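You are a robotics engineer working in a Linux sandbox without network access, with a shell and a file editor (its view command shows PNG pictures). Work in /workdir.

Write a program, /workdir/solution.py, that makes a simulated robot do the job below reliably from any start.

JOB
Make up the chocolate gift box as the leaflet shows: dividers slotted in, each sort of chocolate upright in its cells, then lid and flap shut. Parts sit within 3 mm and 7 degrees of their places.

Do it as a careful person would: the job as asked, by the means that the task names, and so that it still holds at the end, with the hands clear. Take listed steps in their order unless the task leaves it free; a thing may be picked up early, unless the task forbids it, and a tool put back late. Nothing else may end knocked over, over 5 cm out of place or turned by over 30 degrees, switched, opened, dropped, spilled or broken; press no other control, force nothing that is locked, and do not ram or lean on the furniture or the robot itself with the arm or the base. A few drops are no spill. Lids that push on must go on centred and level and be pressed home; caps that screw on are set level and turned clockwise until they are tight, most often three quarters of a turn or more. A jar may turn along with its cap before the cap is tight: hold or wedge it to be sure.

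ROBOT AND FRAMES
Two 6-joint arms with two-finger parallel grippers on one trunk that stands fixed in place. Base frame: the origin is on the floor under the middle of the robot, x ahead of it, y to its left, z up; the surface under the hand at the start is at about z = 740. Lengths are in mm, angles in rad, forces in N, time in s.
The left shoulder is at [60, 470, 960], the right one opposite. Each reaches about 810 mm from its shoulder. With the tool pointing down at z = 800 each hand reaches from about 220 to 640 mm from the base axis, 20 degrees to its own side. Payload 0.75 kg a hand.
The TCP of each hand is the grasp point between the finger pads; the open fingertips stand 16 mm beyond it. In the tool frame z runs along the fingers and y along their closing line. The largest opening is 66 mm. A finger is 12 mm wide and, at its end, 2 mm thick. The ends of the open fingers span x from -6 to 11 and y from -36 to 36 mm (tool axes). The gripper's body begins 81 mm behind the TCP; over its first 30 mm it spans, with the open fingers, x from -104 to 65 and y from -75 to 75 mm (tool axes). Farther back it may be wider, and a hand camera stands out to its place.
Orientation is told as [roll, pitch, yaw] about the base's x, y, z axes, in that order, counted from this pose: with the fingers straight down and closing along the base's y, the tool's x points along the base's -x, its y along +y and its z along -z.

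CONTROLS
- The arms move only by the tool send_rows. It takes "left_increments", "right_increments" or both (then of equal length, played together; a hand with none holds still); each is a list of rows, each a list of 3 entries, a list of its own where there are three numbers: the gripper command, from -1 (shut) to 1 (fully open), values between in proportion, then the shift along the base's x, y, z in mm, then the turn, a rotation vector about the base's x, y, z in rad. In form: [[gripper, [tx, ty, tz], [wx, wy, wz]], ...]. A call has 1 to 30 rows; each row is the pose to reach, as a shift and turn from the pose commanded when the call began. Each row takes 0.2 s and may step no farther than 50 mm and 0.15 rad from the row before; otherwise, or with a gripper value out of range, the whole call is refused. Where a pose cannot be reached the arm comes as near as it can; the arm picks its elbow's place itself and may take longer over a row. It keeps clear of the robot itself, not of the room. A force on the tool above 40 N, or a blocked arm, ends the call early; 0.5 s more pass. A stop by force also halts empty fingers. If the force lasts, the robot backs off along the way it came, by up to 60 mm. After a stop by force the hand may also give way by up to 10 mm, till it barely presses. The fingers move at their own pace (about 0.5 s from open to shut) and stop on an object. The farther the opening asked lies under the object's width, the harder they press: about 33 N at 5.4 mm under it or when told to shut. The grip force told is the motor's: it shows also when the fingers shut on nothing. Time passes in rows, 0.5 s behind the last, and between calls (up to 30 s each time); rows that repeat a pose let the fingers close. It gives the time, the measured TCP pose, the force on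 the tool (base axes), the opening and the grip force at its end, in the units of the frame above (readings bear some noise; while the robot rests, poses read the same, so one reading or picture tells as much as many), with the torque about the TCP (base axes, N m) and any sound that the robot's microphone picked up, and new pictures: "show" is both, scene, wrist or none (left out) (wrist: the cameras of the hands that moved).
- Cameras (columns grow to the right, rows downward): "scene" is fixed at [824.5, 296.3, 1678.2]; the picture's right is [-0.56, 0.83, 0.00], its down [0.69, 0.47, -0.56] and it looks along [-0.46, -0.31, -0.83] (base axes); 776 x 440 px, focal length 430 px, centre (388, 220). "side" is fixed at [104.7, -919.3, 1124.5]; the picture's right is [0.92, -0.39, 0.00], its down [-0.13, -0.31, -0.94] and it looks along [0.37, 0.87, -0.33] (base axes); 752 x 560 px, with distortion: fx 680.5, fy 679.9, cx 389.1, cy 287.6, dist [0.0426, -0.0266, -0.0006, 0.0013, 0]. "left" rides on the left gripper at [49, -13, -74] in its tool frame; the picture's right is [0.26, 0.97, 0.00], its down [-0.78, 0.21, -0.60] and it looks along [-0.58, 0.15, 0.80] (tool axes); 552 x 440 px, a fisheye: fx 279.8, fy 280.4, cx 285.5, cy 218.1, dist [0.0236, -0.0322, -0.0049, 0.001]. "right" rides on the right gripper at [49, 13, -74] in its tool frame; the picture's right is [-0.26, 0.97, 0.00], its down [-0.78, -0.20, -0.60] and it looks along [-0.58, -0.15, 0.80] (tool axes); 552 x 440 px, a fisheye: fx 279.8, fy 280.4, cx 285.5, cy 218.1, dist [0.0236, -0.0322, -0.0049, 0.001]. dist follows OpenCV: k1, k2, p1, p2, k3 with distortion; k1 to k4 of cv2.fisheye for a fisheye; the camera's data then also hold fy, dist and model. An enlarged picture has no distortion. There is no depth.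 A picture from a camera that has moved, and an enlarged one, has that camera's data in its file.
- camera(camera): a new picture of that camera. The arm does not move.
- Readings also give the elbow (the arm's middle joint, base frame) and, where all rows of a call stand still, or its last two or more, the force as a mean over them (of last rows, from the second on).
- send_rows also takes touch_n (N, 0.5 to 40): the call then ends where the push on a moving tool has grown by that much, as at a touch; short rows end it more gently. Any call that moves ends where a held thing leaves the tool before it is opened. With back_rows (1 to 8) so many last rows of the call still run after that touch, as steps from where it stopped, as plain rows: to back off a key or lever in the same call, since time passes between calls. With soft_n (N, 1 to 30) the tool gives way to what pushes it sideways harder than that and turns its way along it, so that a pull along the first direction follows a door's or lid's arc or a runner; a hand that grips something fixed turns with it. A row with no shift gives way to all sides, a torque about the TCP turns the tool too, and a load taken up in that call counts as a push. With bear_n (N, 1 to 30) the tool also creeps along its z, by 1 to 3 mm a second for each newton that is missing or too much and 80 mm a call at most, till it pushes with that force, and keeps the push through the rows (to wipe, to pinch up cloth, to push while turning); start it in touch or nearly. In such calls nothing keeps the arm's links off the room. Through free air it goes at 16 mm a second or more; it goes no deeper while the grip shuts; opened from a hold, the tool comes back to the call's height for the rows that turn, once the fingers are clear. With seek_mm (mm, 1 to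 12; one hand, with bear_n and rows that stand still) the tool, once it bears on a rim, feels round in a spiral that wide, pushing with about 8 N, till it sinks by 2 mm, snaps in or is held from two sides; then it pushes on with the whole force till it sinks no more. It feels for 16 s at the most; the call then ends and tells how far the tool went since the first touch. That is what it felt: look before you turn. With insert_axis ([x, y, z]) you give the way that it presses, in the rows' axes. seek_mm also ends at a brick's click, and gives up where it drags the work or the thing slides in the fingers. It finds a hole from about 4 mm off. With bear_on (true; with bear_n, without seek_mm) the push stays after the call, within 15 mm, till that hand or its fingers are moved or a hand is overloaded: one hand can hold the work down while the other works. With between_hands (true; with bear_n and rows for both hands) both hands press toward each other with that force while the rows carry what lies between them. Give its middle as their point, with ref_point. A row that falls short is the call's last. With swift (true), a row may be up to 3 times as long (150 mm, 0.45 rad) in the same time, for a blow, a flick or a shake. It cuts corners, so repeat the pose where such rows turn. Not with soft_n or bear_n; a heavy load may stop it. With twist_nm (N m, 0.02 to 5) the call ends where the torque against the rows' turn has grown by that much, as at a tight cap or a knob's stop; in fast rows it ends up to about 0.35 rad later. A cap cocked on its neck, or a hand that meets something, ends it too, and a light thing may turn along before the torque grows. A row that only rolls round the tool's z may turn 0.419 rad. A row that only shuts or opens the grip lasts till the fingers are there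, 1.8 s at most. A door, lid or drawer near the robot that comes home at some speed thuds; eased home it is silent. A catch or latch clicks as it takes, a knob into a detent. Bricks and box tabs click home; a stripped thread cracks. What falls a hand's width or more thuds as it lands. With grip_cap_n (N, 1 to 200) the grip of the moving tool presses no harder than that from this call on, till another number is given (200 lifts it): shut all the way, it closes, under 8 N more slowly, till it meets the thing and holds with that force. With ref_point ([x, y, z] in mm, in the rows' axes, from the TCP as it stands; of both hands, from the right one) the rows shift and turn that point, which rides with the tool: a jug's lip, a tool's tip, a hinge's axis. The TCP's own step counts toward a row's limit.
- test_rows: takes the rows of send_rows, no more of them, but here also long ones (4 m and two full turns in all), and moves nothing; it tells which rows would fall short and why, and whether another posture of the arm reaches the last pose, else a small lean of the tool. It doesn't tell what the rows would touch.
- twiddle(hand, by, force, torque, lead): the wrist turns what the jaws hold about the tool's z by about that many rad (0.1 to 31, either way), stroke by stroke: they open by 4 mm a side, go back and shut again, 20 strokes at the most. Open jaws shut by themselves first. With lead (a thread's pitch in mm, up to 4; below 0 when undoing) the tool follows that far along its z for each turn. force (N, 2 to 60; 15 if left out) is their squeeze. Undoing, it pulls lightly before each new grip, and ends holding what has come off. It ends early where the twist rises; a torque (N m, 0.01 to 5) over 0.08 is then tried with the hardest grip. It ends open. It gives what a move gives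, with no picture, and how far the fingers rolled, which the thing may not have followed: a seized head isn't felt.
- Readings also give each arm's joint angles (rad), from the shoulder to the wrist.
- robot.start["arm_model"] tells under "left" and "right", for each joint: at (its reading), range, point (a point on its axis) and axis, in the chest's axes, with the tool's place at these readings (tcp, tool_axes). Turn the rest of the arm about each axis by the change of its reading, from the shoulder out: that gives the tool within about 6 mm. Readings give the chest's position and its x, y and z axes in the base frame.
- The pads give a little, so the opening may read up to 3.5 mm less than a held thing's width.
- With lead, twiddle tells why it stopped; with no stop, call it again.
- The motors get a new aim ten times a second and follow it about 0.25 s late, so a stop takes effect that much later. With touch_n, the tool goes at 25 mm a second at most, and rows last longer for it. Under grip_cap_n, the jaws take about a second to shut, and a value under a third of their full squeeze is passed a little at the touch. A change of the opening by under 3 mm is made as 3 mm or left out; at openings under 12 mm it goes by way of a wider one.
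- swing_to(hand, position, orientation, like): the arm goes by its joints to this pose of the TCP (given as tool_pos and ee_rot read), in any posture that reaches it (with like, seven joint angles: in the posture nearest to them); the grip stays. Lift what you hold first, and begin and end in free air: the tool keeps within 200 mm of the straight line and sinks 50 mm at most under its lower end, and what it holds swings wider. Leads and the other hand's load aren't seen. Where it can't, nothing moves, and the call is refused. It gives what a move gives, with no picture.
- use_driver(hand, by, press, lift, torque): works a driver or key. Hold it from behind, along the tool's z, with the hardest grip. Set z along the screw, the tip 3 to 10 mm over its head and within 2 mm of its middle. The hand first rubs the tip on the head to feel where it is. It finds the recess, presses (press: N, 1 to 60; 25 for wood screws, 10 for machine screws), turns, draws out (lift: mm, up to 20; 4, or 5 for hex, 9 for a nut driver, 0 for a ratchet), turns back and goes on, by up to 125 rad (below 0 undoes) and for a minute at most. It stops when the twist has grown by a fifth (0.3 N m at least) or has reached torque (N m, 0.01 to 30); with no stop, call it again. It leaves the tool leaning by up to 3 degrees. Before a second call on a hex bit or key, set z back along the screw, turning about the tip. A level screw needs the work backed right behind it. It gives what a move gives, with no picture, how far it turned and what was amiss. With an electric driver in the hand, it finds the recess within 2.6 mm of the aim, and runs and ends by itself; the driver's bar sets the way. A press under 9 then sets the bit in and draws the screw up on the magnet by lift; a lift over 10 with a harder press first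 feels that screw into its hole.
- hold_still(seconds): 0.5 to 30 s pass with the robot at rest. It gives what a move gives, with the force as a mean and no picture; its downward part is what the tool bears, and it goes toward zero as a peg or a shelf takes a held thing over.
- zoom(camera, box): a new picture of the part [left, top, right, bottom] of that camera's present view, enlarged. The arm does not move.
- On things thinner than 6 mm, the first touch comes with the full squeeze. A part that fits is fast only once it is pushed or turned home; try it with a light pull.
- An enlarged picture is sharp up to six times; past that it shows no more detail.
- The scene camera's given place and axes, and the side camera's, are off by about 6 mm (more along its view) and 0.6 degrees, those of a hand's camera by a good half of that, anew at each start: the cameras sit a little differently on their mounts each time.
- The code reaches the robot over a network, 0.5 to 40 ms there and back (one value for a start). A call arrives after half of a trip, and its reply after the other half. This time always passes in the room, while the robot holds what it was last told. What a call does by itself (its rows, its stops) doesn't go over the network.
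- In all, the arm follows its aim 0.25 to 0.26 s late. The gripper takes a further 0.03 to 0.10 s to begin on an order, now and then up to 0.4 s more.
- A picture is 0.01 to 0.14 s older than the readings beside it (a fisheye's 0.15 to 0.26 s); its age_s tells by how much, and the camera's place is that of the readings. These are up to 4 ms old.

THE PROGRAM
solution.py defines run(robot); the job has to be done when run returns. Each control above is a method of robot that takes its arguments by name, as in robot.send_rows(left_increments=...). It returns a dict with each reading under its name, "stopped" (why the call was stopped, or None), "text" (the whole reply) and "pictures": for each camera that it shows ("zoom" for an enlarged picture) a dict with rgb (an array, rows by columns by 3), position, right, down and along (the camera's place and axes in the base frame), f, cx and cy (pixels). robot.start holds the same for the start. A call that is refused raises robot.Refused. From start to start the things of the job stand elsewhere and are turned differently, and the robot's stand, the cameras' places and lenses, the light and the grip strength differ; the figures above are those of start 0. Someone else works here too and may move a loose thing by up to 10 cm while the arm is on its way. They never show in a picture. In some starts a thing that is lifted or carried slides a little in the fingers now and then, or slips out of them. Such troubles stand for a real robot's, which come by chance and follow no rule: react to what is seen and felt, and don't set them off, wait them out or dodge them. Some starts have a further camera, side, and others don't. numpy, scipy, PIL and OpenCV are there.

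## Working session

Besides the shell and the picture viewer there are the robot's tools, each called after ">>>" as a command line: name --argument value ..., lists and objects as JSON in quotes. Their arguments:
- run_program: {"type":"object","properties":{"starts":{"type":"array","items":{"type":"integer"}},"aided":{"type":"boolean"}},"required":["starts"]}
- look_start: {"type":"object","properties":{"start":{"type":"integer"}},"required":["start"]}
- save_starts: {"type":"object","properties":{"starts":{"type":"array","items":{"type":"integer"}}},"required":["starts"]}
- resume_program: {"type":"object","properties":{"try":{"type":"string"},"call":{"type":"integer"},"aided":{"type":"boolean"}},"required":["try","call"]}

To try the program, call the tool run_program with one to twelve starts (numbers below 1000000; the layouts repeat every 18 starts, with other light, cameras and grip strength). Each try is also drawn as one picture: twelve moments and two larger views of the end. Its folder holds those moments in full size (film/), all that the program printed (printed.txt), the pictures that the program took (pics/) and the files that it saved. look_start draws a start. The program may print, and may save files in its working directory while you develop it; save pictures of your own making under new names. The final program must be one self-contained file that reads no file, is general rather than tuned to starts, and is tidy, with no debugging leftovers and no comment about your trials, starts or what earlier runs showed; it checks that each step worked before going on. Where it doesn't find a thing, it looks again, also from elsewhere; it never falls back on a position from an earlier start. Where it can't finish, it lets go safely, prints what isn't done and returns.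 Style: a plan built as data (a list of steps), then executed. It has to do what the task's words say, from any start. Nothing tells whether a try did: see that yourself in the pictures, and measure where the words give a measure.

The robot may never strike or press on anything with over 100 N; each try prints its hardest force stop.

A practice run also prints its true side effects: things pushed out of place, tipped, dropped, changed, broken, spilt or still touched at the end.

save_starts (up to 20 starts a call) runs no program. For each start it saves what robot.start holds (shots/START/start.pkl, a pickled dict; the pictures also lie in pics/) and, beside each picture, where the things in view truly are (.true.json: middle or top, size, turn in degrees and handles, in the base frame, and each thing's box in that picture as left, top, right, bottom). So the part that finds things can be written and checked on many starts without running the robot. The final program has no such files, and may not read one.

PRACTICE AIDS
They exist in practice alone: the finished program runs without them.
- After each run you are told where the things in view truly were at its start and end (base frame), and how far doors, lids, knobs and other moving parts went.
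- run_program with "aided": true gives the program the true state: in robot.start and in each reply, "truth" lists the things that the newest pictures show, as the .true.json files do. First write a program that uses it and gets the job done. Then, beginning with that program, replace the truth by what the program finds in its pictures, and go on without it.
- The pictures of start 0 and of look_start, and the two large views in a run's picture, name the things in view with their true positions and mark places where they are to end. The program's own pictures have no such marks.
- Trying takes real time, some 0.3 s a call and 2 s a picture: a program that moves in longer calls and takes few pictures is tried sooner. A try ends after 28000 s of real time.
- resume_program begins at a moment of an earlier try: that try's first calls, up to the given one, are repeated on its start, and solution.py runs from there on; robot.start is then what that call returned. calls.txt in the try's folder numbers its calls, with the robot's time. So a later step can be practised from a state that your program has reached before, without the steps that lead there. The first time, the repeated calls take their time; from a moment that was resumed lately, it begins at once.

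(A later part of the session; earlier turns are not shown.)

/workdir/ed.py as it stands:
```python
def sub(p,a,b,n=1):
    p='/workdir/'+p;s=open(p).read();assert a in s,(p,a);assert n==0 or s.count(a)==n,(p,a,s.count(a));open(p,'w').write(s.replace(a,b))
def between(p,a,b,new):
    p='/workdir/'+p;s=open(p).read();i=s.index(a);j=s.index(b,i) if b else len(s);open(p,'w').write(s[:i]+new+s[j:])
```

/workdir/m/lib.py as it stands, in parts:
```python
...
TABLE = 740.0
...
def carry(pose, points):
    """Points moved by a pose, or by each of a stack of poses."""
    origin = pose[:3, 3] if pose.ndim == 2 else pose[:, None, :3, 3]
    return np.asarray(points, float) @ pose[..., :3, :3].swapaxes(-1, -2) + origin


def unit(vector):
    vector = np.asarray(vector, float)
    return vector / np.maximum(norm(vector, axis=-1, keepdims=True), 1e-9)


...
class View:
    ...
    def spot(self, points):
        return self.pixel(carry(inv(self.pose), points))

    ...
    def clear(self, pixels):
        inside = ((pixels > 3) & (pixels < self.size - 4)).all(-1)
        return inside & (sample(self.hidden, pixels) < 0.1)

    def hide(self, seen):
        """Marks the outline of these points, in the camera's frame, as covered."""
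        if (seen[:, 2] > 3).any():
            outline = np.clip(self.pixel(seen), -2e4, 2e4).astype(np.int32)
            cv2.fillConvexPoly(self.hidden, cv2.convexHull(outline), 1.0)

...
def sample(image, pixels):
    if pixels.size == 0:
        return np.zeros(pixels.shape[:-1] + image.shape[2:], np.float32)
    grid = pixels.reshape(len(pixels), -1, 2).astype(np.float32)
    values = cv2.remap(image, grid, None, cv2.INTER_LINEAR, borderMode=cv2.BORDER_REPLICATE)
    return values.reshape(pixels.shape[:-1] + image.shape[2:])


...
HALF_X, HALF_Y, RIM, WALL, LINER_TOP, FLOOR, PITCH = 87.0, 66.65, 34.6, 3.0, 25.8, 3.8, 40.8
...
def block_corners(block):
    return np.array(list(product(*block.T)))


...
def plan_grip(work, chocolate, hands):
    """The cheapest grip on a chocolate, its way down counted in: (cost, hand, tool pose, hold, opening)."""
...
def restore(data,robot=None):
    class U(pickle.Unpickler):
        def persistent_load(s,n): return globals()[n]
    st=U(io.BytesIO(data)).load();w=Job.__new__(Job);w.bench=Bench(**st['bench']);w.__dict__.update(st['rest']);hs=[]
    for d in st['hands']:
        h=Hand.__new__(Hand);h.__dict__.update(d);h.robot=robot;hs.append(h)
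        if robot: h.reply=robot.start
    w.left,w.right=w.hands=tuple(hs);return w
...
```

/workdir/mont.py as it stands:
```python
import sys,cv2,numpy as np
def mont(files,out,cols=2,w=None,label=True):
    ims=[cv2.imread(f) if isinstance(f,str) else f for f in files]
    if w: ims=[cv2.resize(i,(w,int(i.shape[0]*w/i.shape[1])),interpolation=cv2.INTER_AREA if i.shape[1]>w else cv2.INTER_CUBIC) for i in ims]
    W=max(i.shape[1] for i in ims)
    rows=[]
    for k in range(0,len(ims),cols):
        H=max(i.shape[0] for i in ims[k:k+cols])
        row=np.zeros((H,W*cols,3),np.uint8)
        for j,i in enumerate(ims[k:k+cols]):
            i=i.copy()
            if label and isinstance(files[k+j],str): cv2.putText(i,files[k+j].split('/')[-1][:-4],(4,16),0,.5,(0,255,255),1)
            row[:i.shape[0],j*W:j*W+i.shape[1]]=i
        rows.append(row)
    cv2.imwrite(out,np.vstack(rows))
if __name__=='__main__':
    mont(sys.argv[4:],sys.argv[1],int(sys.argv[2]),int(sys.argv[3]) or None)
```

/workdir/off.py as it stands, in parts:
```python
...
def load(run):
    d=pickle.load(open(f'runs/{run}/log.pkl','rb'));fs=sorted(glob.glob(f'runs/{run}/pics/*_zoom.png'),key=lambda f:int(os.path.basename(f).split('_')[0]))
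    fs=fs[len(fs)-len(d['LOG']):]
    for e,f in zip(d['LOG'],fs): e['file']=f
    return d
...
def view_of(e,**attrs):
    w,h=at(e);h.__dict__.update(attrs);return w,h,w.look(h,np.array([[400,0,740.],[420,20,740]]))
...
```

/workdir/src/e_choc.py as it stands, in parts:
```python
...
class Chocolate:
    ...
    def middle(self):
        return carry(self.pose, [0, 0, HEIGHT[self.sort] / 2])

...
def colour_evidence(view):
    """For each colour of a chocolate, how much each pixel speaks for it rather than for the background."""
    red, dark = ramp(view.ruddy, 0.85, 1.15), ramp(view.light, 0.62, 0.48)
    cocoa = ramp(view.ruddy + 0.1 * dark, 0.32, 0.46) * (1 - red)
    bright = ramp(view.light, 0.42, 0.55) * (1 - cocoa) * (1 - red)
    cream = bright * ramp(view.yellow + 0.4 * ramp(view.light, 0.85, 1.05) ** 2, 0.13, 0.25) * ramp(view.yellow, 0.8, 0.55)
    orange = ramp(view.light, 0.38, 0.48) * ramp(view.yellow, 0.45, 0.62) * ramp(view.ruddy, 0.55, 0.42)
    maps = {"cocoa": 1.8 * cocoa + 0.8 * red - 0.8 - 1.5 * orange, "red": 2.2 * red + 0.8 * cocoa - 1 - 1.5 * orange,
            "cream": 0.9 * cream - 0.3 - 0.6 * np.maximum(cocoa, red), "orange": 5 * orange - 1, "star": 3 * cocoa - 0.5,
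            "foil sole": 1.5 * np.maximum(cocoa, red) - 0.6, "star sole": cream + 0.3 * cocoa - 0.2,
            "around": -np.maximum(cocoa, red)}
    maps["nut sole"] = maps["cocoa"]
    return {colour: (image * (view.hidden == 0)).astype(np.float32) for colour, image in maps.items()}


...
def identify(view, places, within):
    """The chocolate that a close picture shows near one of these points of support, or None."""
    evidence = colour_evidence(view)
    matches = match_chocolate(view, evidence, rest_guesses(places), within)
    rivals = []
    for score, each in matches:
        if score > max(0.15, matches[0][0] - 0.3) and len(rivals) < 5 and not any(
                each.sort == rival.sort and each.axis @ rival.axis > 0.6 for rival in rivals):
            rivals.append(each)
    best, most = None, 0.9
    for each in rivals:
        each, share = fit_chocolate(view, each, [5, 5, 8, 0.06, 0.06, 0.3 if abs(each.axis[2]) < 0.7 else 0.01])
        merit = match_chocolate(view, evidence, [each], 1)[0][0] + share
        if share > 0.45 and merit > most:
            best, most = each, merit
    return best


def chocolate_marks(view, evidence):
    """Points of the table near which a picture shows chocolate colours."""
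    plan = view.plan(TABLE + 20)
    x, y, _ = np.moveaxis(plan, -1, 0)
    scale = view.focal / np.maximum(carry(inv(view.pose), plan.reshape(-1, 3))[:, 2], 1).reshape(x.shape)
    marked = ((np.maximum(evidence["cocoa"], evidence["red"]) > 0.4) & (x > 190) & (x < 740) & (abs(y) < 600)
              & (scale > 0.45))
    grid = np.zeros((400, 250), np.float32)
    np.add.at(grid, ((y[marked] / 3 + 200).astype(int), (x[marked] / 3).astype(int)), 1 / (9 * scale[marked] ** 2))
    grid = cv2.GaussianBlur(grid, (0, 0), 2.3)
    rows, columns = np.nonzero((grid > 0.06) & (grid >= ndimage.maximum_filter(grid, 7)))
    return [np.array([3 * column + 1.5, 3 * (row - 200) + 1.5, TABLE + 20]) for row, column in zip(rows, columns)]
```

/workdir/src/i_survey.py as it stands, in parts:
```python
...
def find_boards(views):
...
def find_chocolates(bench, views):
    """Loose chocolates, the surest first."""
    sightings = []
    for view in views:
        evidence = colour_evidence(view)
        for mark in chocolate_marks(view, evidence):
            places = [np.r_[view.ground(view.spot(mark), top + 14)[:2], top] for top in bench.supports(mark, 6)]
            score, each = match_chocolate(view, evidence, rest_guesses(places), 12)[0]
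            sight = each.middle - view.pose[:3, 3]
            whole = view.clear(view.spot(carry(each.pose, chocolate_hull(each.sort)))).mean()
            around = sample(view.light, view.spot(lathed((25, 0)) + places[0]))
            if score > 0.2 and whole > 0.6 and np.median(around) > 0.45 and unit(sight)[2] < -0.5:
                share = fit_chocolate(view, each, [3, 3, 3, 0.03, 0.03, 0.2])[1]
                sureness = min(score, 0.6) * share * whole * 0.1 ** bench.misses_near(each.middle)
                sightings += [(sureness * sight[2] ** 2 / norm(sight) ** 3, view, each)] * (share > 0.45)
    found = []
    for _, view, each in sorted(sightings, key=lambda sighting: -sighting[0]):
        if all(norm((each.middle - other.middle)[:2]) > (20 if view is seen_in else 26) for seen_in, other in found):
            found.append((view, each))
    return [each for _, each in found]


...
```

View /workdir/v/a.png

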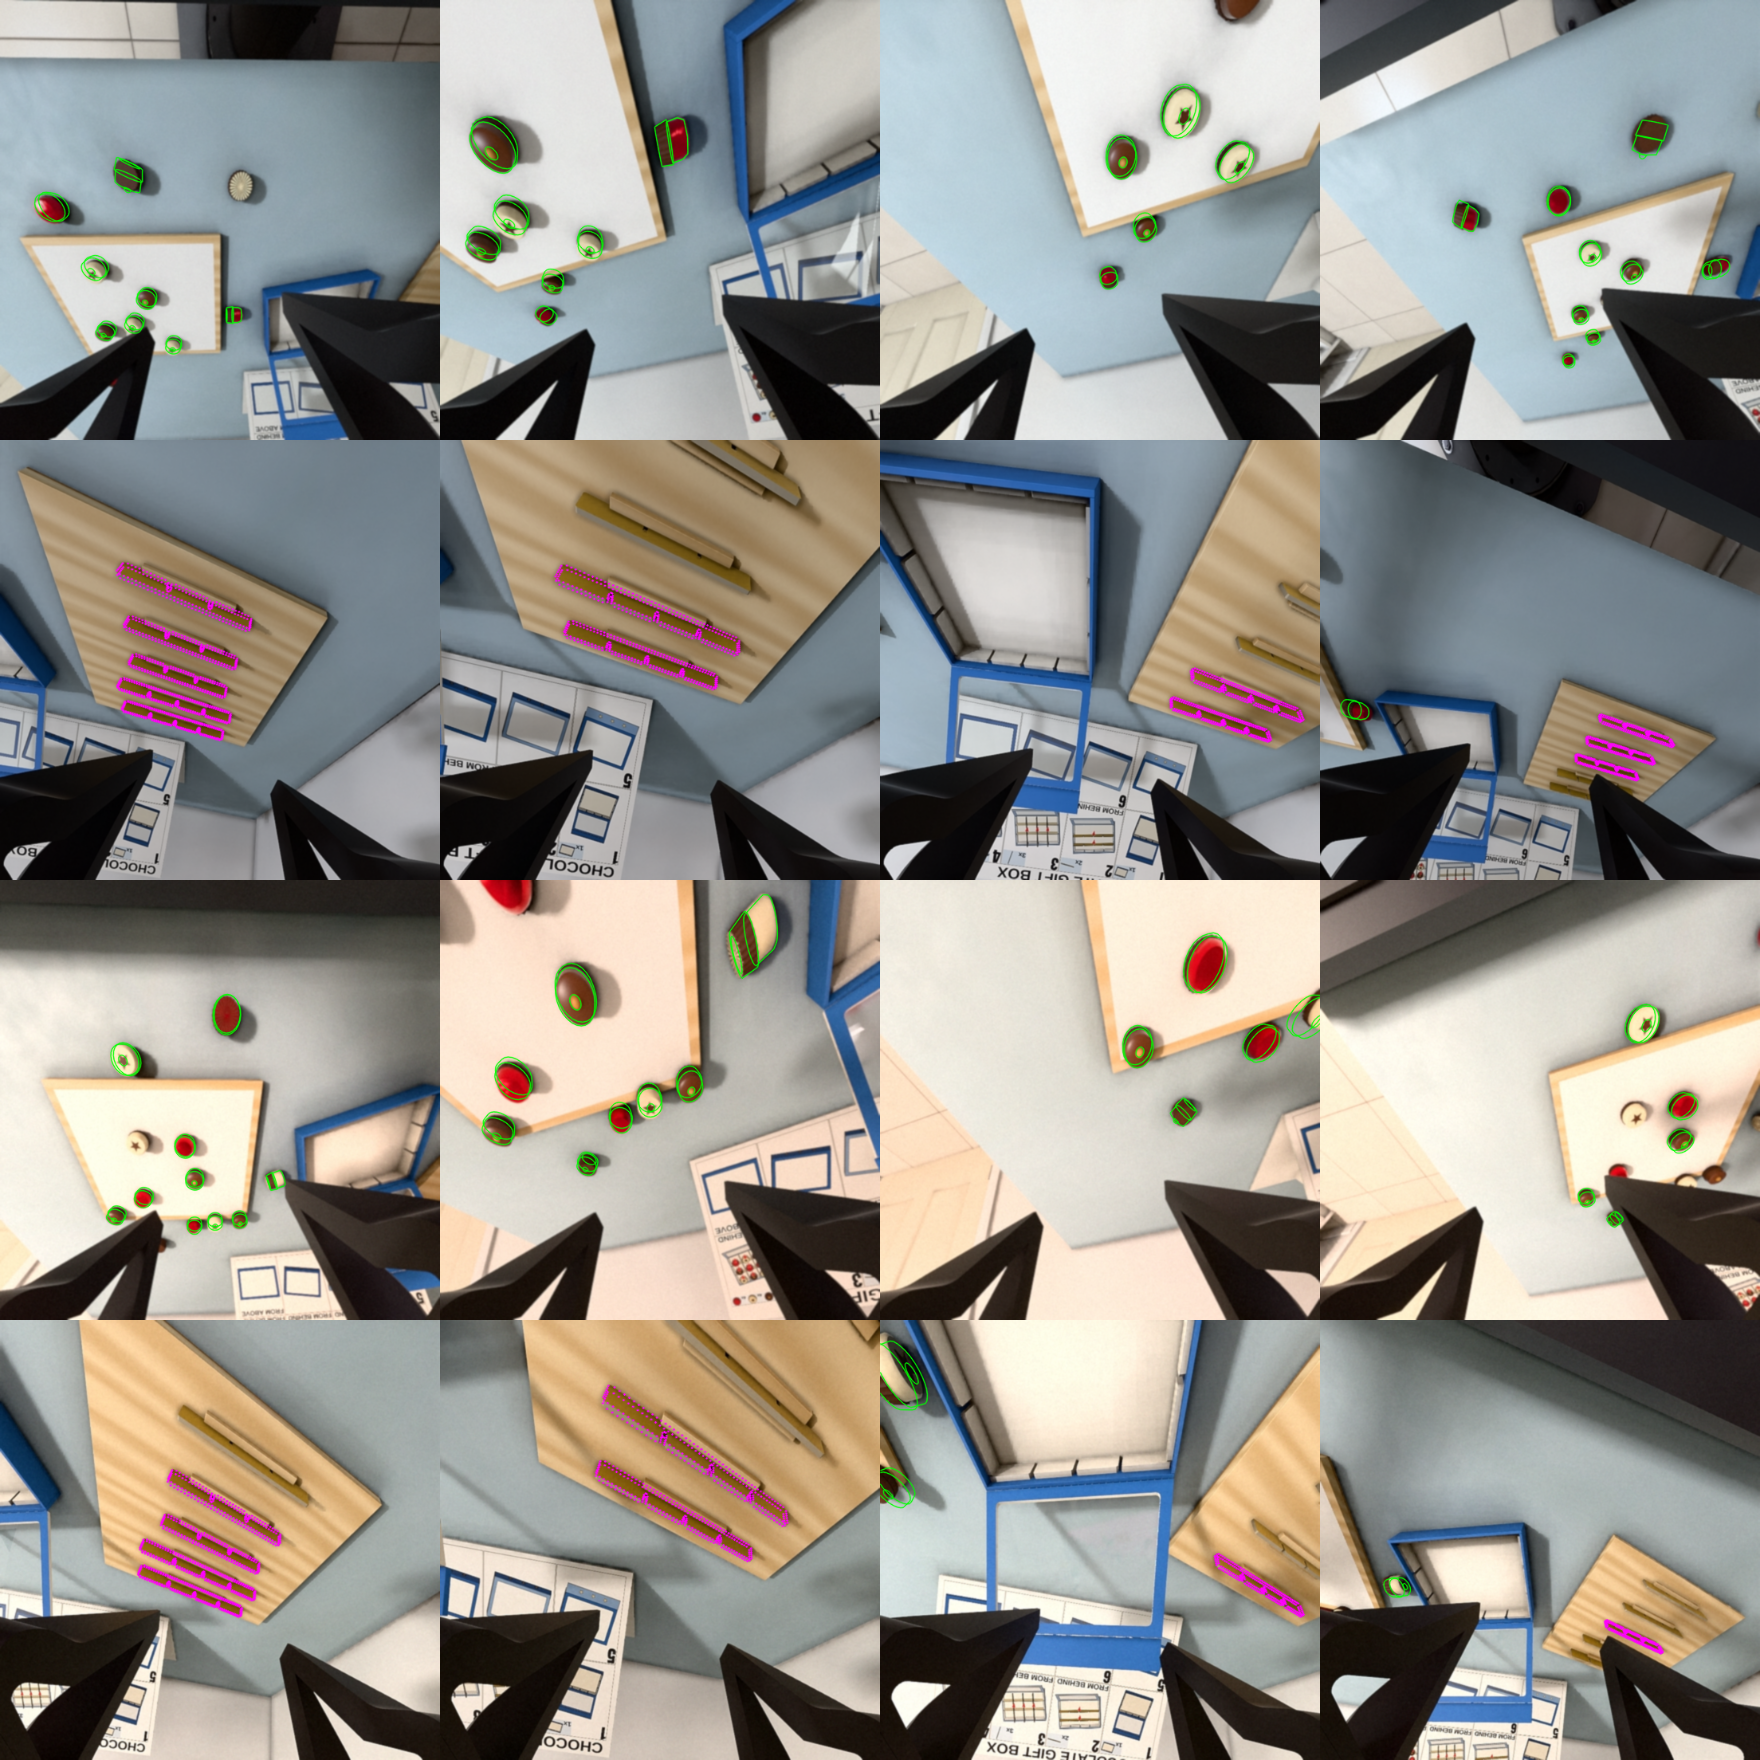

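```bash
cd /workdir && cat > t37.py <<'EOF'
import sys
exec(open('off.py').read())
d=load(sys.argv[1])
for k,v in d['CK'].items():
    if k.startswith('fail'):
        w=restore(v[1]);w.bench.__dict__.setdefault('misses',[]);print(k,v[0],'misses',[m.round() for m in w.bench.misses])
        for c in w.bench.chocolates:
            t=time.time();r=plan_grip(w,c,w.hands);print('   ',c.sort,c.middle,c.axis,round(r[0],1),r[1] and r[1].name,r[4],round(time.time()-t,1))
EOF
python3 t37.py 032_start5; python3 t28.py 032_start5:124 032_start5:136
```

```text
fail18 485 misses [array([ 596., -212.,  754.])]
    nut [448.5 -83.5 752. ] [ 0. -0. -1.] 17.1 right 44 0.8
    foil [ 579.6 -279.5  753.5] [1. 0. 0.] 14.5 right 44 0.4
    star [ 601.7 -208.7  754.9] [ 1.  -0.  -0.1] 15.1 right 44 0.6
    star [ 601.2 -354.5  753.5] [1. 0. 0.] 14.5 right 44 0.4
fail19 521 misses [array([ 596., -212.,  754.]), array([184., -40., 754.])]
    nut [ 420.  -320.   768.5] [-0.5 -0.9  0. ] 9.9 right 44 1.3
    nut [183.8 -39.8 753.5] [-1.  0.  0.] inf None None 0.1
    foil [ 579.6 -280.   753.5] [1. 0. 0.] 14.5 right 44 0.4
    star [ 601.3 -355.7  753.5] [1. 0. 0.] 14.5 right 44 0.4
fail20 542 misses [array([ 596., -212.,  754.]), array([184., -40., 754.]), array([183., -82., 754.])]
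    foil [ 579.6 -278.6  753.5] [1. 0. 0.] 14.2 right 44 0.4
    nut [ 422.4 -324.1  768.5] [0.7 0.7 0. ] 10.0 right 44 1.0
    star [ 600.5 -354.3  753.5] [1. 0. 0.] 14.2 right 44 0.4
    nut [183.1 -82.  753.5] [-1.  0.  0.] inf None None 0.1
032_start5:124 5 wanted 4 dividers ['', '', '', '', '', '', '', '']
  missed []
  wrong [('nut', 0, 'nut ', [450.0, -79.0, 752.0], 180)]
  extra [('nut', array([184., -40., 754.])), ('star', array([ 596., -212.,  754.]))]
032_start5:136 5 wanted 4 dividers ['', '', '', '', '', '', '', '']
  missed []
  wrong []
  extra [('nut', array([183., -82., 754.])), ('nut', array([ 599., -211.,  754.]))]
```

View /workdir/v/a.png

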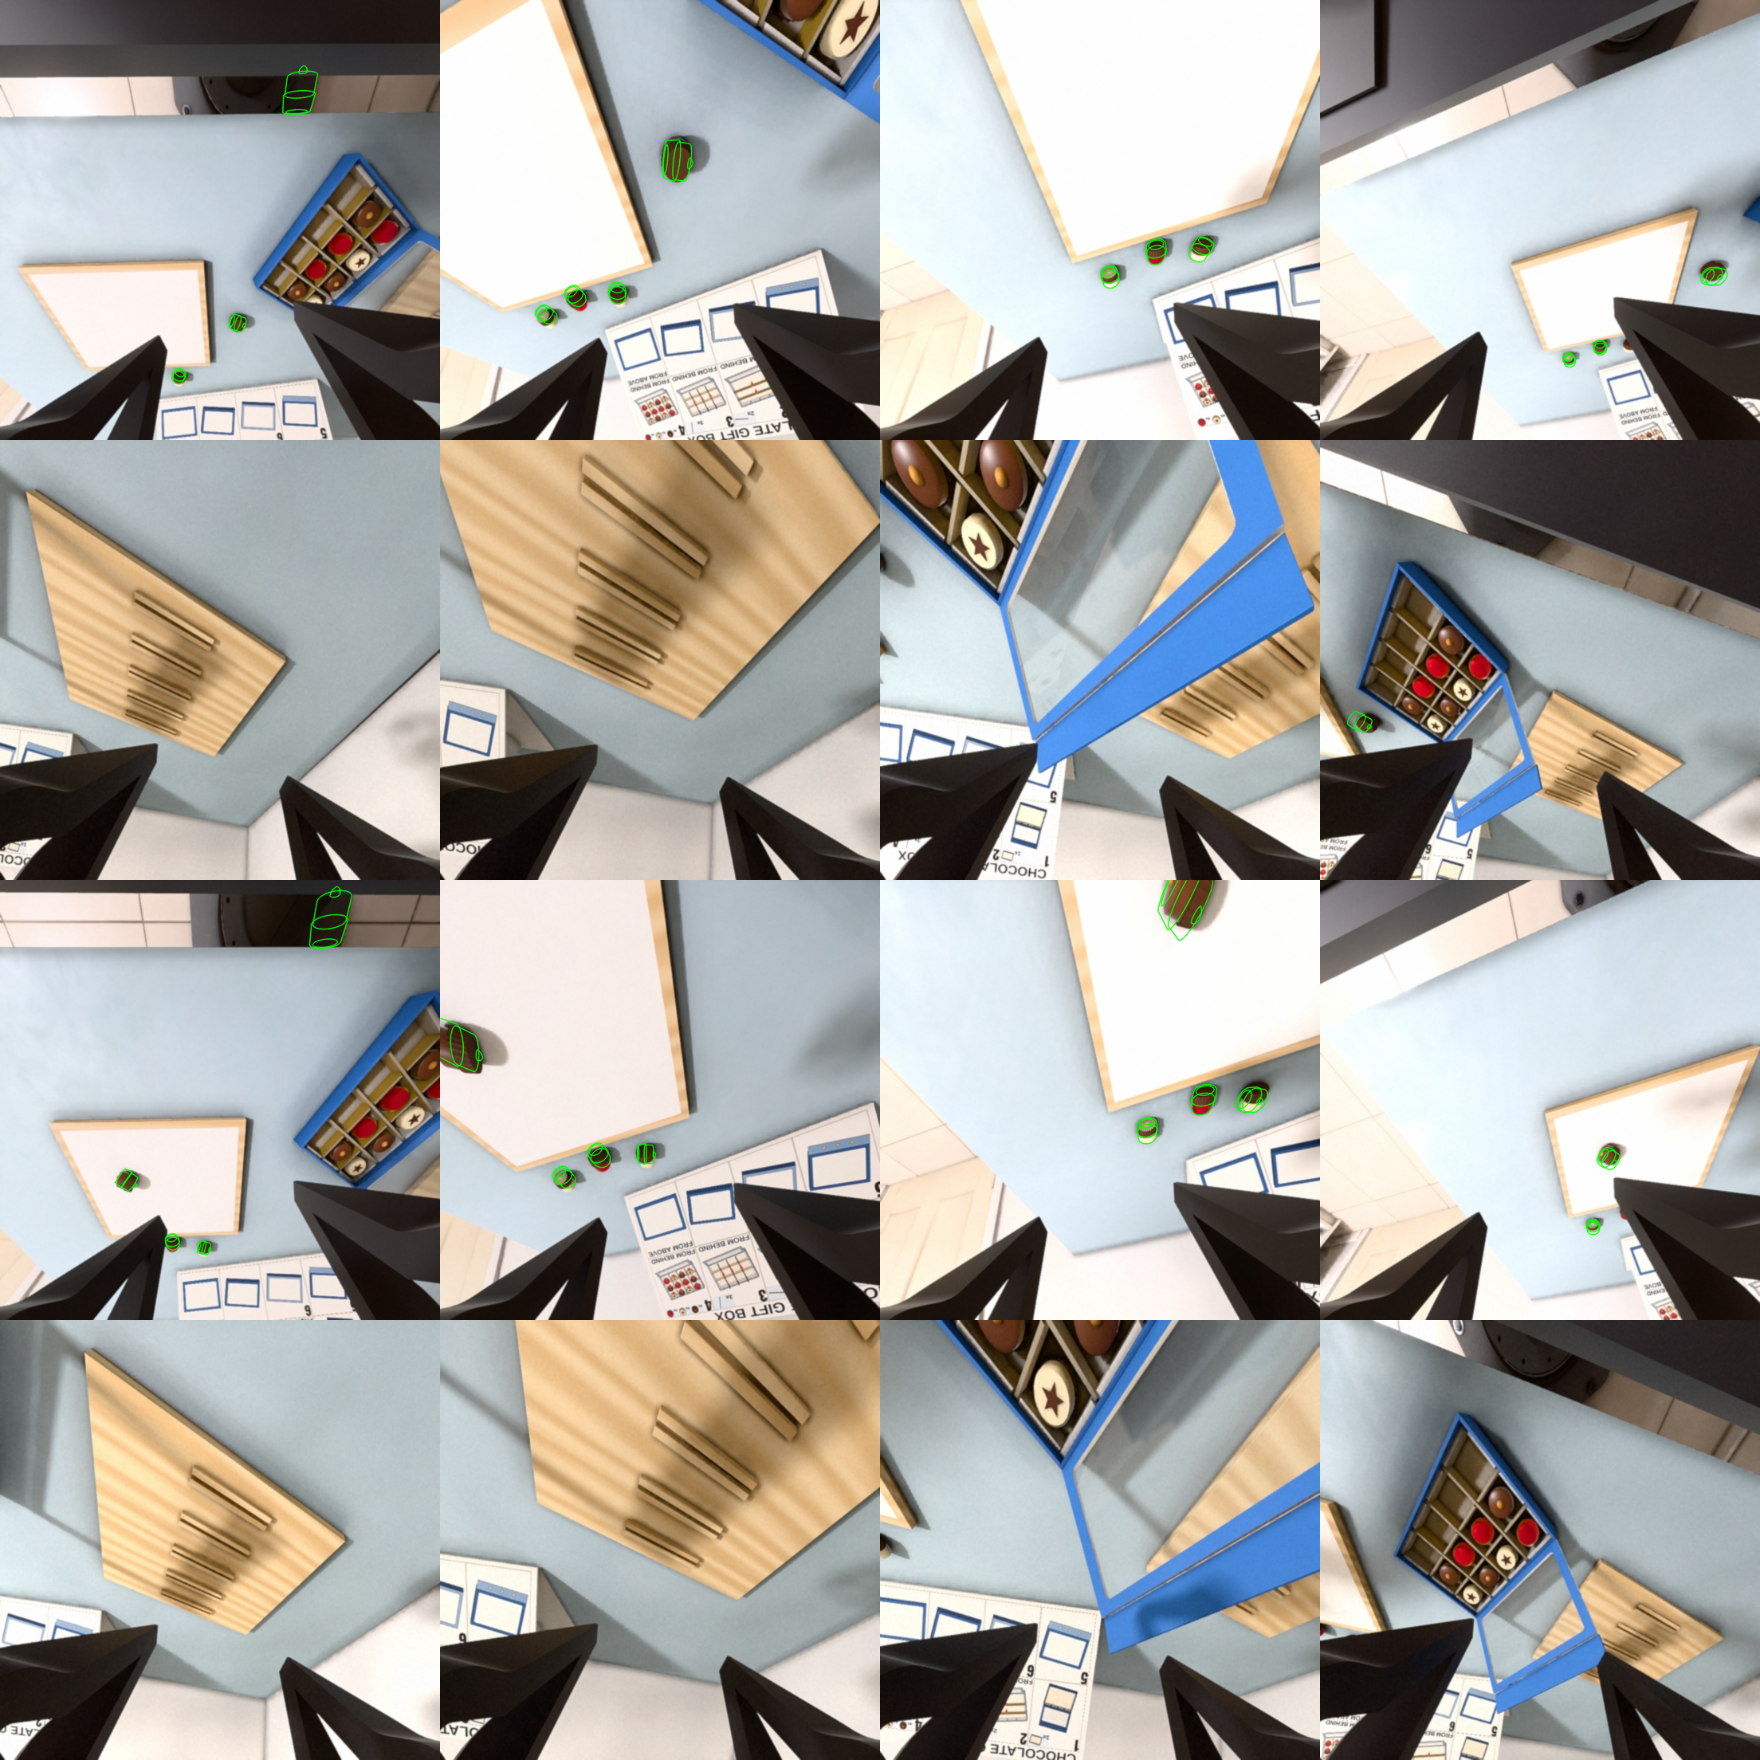

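```bash
cd /workdir && python3 - <<'EOF'
from ed import *
p='src/e_choc.py'
sub(p,'''"star sole": cream + 0.3 * cocoa - 0.2,''','''"star sole": np.maximum(cream, 1.3 * cocoa) - 0.4,''')
s=open(p).read();k=s.index('def chocolate_marks')
open(p,'w').write(s[:k]+'''def chocolate_marks(view, evidence):
    """Points of the table near which a picture shows chocolate colours, or a blot of any colour."""
    x, y = np.meshgrid(np.arange(180, 740, 3.0), np.arange(-600, 600, 3.0))
    points = np.stack([x, y, np.full_like(x, TABLE + 20)], -1)
    pixels, depth = view.spot(points), carry(inv(view.pose), points)[..., 2]
    brown = sample(np.maximum(evidence["cocoa"], evidence["red"]), pixels) > 0.4
    colours = sample(view.rgb, pixels).astype(np.uint8)
    blot = norm(colours - cv2.medianBlur(colours, 21).astype(float), axis=-1) > 30
    seen = view.clear(pixels) & (depth > 50) & (view.focal > 0.45 * depth) & (x > 200)
    strength = cv2.GaussianBlur((brown + 0.09 * blot) * seen, (0, 0), 2.3)
    return points[(strength > 0.06) & (strength >= ndimage.maximum_filter(strength, 7))]
''')
sub(p,'''    best, most = None, 0.9
''','''    best, most = None, 1.9
''')
sub(p,'''[0][0] + share
''','''[0][0] + 2.5 * share
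''')
sub(p,'''matches[0][0] - 0.3) and len(rivals) < 5''','''matches[0][0] - 0.45) and len(rivals) < 7''')
p='src/i_survey.py'
sub(p,'''unit(sight)[2] < -0.5:''','''unit(sight)[2] < -0.5 and each.middle[0] > 200:''')
EOF
cat > t38.py <<'EOF'
# python3 t38.py RUN.. : all surveys, errors only
import sys
exec(open('off.py').read())
for run in sys.argv[1:]:
    d=load(run);L=d['LOG']
    for first in [e['n'] for e in L if 'survey' in e['stack'] and (e['n']==0 or 'survey' not in L[e['n']-1]['stack'])]:
        views=[];es=[]
        for e in L[first:]:
            if 'survey' not in e['stack']: break
            w,h,v=view_of(e);es.append(e)
            v.hide(carry(inv(v.pose) @ w.bench.box, block_corners(np.array([[-93, -73, 0], [93, 73, RIM]]))));views.append(v)
        b=w.bench;b.misses=[];t0=time.time()
        if not b.boards: b.boards=find_boards(views)
        found=find_chocolates(b,views);tr={tuple(t['centre']):t for e in es for t in e['truth'] or [] if t['name'].endswith('chocolate') and (abs(carry(inv(b.box),t['centre'])[:2])>[85,65]).any()}
        extra=[(n,c.sort,c.middle.round()) for n,c in enumerate(found) if all(norm(c.middle-t['centre'])>22 for t in tr.values())]
        print(run,first,len(found),'/',12-len(b.packed),f'{time.time()-t0:.0f}s','missed',[(t['name'][:4],t['centre'],t['tilt']) for t in tr.values() if all(norm(c.middle-t['centre'])>22 for c in found)],extra if len(found)>12-len(b.packed) else '')
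EOF
python3 t38.py 031_start3 032_start0 032_start5 032_start12 032_start17 | sed 's/array//g'
```

```text
031_start3 2 22 / 12 18s missed [] [(5, 'foil', ([ 509., -139.,  768.])), (7, 'star', ([ 353., -195.,  754.])), (11, 'star', ([418., 391., 752.])), (12, 'star', ([447., 292., 768.])), (13, 'star', ([580., 384., 768.])), (14, 'star', ([538., 242., 768.])), (15, 'star', ([576., 227., 768.])), (16, 'star', ([552., 305., 768.])), (17, 'star', ([506., 397., 768.])), (18, 'star', ([460., 253., 768.])), (19, 'star', ([571., 165., 768.])), (21, 'star', ([ 592., -146.,  754.]))]
031_start3 32 22 / 7 16s missed [] [(2, 'star', ([ 351., -193.,  754.])), (6, 'star', ([425., 390., 768.])), (7, 'star', ([400., 209., 768.])), (8, 'star', ([577., 384., 768.])), (9, 'star', ([411., 271., 752.])), (10, 'star', ([448., 292., 768.])), (11, 'star', ([455., 237., 768.])), (12, 'star', ([539., 243., 768.])), (13, 'star', ([402., 311., 768.])), (14, 'star', ([572., 229., 768.])), (15, 'star', ([549., 390., 768.])), (16, 'star', ([587., 275., 768.])), (17, 'star', ([468., 152., 768.])), (18, 'star', ([512., 393., 768.])), (20, 'star', ([550., 142., 754.])), (21, 'star', ([421., 156., 754.]))]
031_start3 42 19 / 7 16s missed [] [(1, 'star', ([ 352., -195.,  754.])), (6, 'star', ([409., 153., 768.])), (7, 'star', ([ 402., -154.,  768.])), (9, 'star', ([580., 377., 768.])), (10, 'star', ([411., 262., 754.])), (11, 'star', ([470., 389., 768.])), (12, 'star', ([456., 277., 768.])), (13, 'star', ([420., 368., 768.])), (14, 'star', ([525., 146., 768.])), (15, 'star', ([573., 294., 768.])), (16, 'star', ([541., 291., 768.])), (17, 'star', ([407., 125., 768.])), (18, 'star', ([579., 262., 768.]))]
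032_start0 11 18 / 12 23s missed [] [(0, 'foil', ([ 460., -111.,  754.])), (6, 'star', ([ 516., -226.,  768.])), (12, 'star', ([333., 213., 768.])), (13, 'star', ([415., 444., 768.])), (14, 'star', ([495., 216., 768.])), (15, 'star', ([462., 442., 768.])), (16, 'star', ([503., 436., 768.])), (17, 'star', ([404., 197., 754.]))]
032_start0 170 11 / 1 22s missed [('star', [287.0, -111.0, 752.0], 180)] [(0, 'star', ([329., 216., 768.])), (1, 'star', ([484., 208., 768.])), (2, 'star', ([ 338., -148.,  768.])), (3, 'star', ([381., 299., 768.])), (4, 'star', ([496., 441., 768.])), (5, 'star', ([335., 384., 768.])), (6, 'star', ([431., 450., 754.])), (7, 'star', ([341., 440., 768.])), (8, 'star', ([472., 356., 768.])), (9, 'star', ([522., 410., 768.])), (10, 'star', ([508., 342., 768.]))]
032_start0 179 9 / 1 21s missed [] [(1, 'star', ([330., 214., 768.])), (2, 'star', ([495., 215., 768.])), (3, 'star', ([334., 330., 768.])), (4, 'star', ([504., 434., 768.])), (5, 'star', ([422., 264., 768.])), (6, 'star', ([383., 299., 768.])), (7, 'star', ([515., 251., 768.])), (8, 'star', ([405., 365., 768.]))]
032_start5 11 28 / 12 28s missed [] [(6, 'foil', ([357., -91., 754.])), (10, 'star', ([ 595., -210.,  754.])), (11, 'star', ([ 349., -159.,  768.])), (12, 'star', ([324., 228., 768.])), (13, 'star', ([366., 417., 768.])), (15, 'star', ([499., 422., 768.])), (16, 'star', ([477., 202., 768.])), (17, 'star', ([498., 199., 768.])), (18, 'star', ([405., 264., 768.])), (19, 'star', ([437., 439., 768.])), (20, 'star', ([355., 213., 768.])), (21, 'star', ([473., 428., 768.])), (22, 'star', ([528., 413., 768.])), (23, 'star', ([ 703., -268.,  754.])), (24, 'star', ([466., 320., 768.])), (25, 'star', ([ 692., -214.,  754.])), (26, 'star', ([431., 334., 768.])), (27, 'star', ([ 769., -260.,  752.]))]
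032_start5 124 22 / 4 27s missed [] [(2, 'star', ([ 595., -210.,  754.])), (3, 'star', ([357., 211., 768.])), (4, 'star', ([ 348., -153.,  768.])), (5, 'star', ([320., 231., 768.])), (7, 'star', ([434., 444., 768.])), (8, 'star', ([539., 415., 768.])), (9, 'star', ([495., 203., 768.])), (10, 'star', ([465., 438., 768.])), (11, 'star', ([459., 259., 768.])), (12, 'star', ([416., 417., 768.])), (13, 'star', ([504., 430., 768.])), (14, 'star', ([368., 449., 768.])), (15, 'star', ([492., 357., 768.])), (16, 'star', ([521., 351., 768.])), (17, 'star', ([507., 272., 768.])), (18, 'star', ([ 692., -202.,  754.])), (19, 'star', ([ 713., -246.,  754.])), (20, 'star', ([ 691., -230.,  754.])), (21, 'star', ([691., -39., 754.]))]
032_start5 136 22 / 4 26s missed [] [(2, 'star', ([ 602., -211.,  754.])), (4, 'star', ([321., 224., 768.])), (5, 'star', ([344., 217., 768.])), (6, 'star', ([496., 197., 768.])), (7, 'star', ([430., 303., 768.])), (8, 'star', ([545., 404., 768.])), (9, 'star', ([458., 277., 768.])), (10, 'star', ([464., 208., 768.])), (11, 'star', ([343., 336., 768.])), (12, 'star', ([523., 356., 768.])), (13, 'star', ([352., 380., 768.])), (14, 'star', ([493., 363., 768.])), (15, 'star', ([492., 266., 768.])), (16, 'star', ([ 546., -149.,  754.])), (17, 'star', ([ 701., -262.,  754.])), (18, 'star', ([368., 445., 768.])), (19, 'star', ([ 366., -131.,  768.])), (20, 'star', ([ 690., -201.,  754.])), (21, 'star', ([519., 308., 768.]))]
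032_start5 145 17 / 4 20s missed [] [(1, 'star', ([ 598., -209.,  754.])), (3, 'star', ([ 352., -152.,  768.])), (4, 'star', ([323., 229., 768.])), (6, 'star', ([354., 223., 768.])), (7, 'star', ([513., 240., 768.])), (8, 'star', ([476., 256., 768.])), (9, 'star', ([349., 362., 768.])), (10, 'star', ([503., 192., 768.])), (11, 'star', ([471., 438., 768.])), (12, 'star', ([529., 421., 768.])), (13, 'star', ([495., 344., 768.])), (14, 'star', ([ 537., -147.,  752.])), (15, 'star', ([ 705., -204.,  754.])), (16, 'star', ([698.,  -1., 754.]))]
032_start12 11 20 / 12 23s missed [] [(1, 'foil', ([ 381., -214.,  768.])), (6, 'star', ([ 522., -161.,  768.])), (12, 'star', ([383., 287., 768.])), (13, 'star', ([427., 230., 768.])), (14, 'star', ([445., 221., 768.])), (15, 'star', ([509., 224., 768.])), (16, 'star', ([362., 386., 768.])), (17, 'star', ([536., 440., 768.])), (18, 'star', ([442., 414., 768.])), (19, 'star', ([408., 411., 768.]))]
032_start17 11 16 / 12 24s missed [] [(6, 'foil', ([ 368., -189.,  768.])), (7, 'star', ([ 521., -148.,  752.])), (12, 'star', ([432., 231., 768.])), (13, 'star', ([465., 225., 768.])), (14, 'star', ([493., 461., 768.])), (15, 'star', ([390., 413., 768.]))]
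032_start17 60 23 / 12 20s missed [] [(4, 'foil', ([ 370., -190.,  768.])), (8, 'star', ([ 512., -148.,  768.])), (12, 'star', ([356., 251., 768.])), (13, 'star', ([472., 242., 768.])), (14, 'star', ([296., 331., 752.])), (15, 'star', ([471., 278., 768.])), (16, 'star', ([490., 463., 768.])), (17, 'star', ([447., 253., 768.])), (18, 'star', ([434., 387., 768.])), (19, 'star', ([373., 363., 768.])), (20, 'star', ([311., 426., 768.])), (21, 'star', ([325., 484., 768.])), (22, 'star', ([500., 430., 768.]))]
032_start17 69 18 / 12 19s missed [] [(2, 'foil', ([ 368., -189.,  768.])), (8, 'star', ([ 521., -146.,  752.])), (12, 'star', ([329., 259., 768.])), (13, 'star', ([455., 243., 768.])), (14, 'star', ([493., 453., 768.])), (15, 'star', ([307., 386., 752.])), (16, 'star', ([654., -37., 754.])), (17, 'star', ([705., -65., 754.]))]
032_start17 78 18 / 12 19s missed [] [(3, 'foil', ([ 368., -189.,  768.])), (6, 'star', ([ 521., -149.,  752.])), (12, 'star', ([329., 257., 768.])), (13, 'star', ([450., 474., 768.])), (14, 'star', ([460., 245., 768.])), (15, 'star', ([432., 387., 768.])), (16, 'star', ([487., 281., 768.])), (17, 'star', ([494., 463., 768.]))]
032_start17 87 28 / 12 21s missed [] [(0, 'foil', ([ 369., -191.,  768.])), (9, 'star', ([ 523., -148.,  752.])), (12, 'star', ([ 298., -342.,  768.])), (13, 'star', ([332., 256., 752.])), (14, 'star', ([356., 248., 768.])), (15, 'star', ([468., 248., 768.])), (16, 'star', ([434., 479., 768.])), (17, 'star', ([296., 349., 768.])), (18, 'star', ([490., 465., 768.])), (19, 'star', ([369., 347., 768.])), (20, 'star', ([438., 268., 768.])), (21, 'star', ([465., 474., 768.])), (22, 'star', ([434., 388., 768.])), (23, 'star', ([343., 397., 768.])), (24, 'star', ([306., 406., 768.])), (25, 'star', ([317., 447., 768.])), (26, 'star',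 ([324., 479., 768.])), (27, 'star', ([ 465., -334.,  768.]))]
032_start17 133 18 / 6 18s missed [('foil', [294.0, 479.0, 921.0], 1), ('foil', [293.0, 479.0, 921.0], 1), ('foil', [293.0, 480.0, 921.0], 1)] [(7, 'star', ([285., 264., 768.])), (8, 'star', ([326., 254., 768.])), (9, 'star', ([471., 241., 768.])), (10, 'star', ([365., 248., 768.])), (11, 'star', ([471., 275., 768.])), (12, 'star', ([505., 453., 768.])), (13, 'star', ([369., 345., 768.])), (14, 'star', ([303., 375., 768.])), (15, 'star', ([427., 385., 768.])), (16, 'star', ([446., 251., 768.])), (17, 'star', ([487., 306., 768.]))]
032_start17 155 11 / 3 23s missed [] [(4, 'star', ([323., 255., 768.])), (5, 'star', ([365., 248., 768.])), (6, 'star', ([469., 243., 768.])), (7, 'star', ([478., 365., 768.])), (8, 'star', ([493., 461., 768.])), (9, 'star', ([436., 376., 768.])), (10, 'star', ([472., 282., 768.]))]
032_start17 190 12 / 1 27s missed [] [(2, 'star', ([286., 263., 768.])), (3, 'star', ([329., 254., 752.])), (4, 'star', ([352., 251., 768.])), (5, 'star', ([468., 260., 768.])), (6, 'star', ([418., 480., 768.])), (7, 'star', ([303., 378., 768.])), (8, 'star', ([472., 377., 768.])), (9, 'star', ([493., 461., 768.])), (10, 'star', ([370., 342., 768.])), (11, 'star', ([325., 481., 768.]))]
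032_start17 213 9 / 1 21s missed [] [(2, 'star', ([333., 257., 752.])), (3, 'star', ([508., 447., 768.])), (4, 'star', ([399., 270., 768.])), (5, 'star', ([436., 382., 768.])), (6, 'star', ([473., 380., 768.])), (7, 'star', ([ 464., -343.,  768.])), (8, 'star', ([315., 402., 768.]))]
032_start17 236 13 / 1 31s missed [] [(2, 'star', ([361., 250., 768.])), (3, 'star', ([333., 254., 752.])), (4, 'star', ([435., 387., 768.])), (5, 'star', ([450., 474., 768.])), (6, 'star', ([315., 407., 768.])), (7, 'star', ([476., 380., 768.])), (8, 'star', ([460., 246., 768.])), (9, 'star', ([494., 463., 768.])), (10, 'star', ([471., 273., 768.])), (11, 'star', ([649., 188., 754.])), (12, 'star', ([651.,  35., 754.]))]
032_start17 259 15 / 1 26s missed [] [(2, 'star', ([284., 261., 768.])), (3, 'star', ([329., 256., 752.])), (4, 'star', ([464., 249., 768.])), (5, 'star', ([406., 485., 768.])), (6, 'star', ([296., 340., 768.])), (7, 'star', ([490., 462., 768.])), (8, 'star', ([439., 261., 768.])), (9, 'star', ([474., 376., 768.])), (10, 'star', ([302., 373., 768.])), (11, 'star', ([314., 421., 752.])), (12, 'star', ([324., 479., 768.])), (13, 'star', ([295., -90., 768.])), (14, 'star', ([499., 426., 768.]))]
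```

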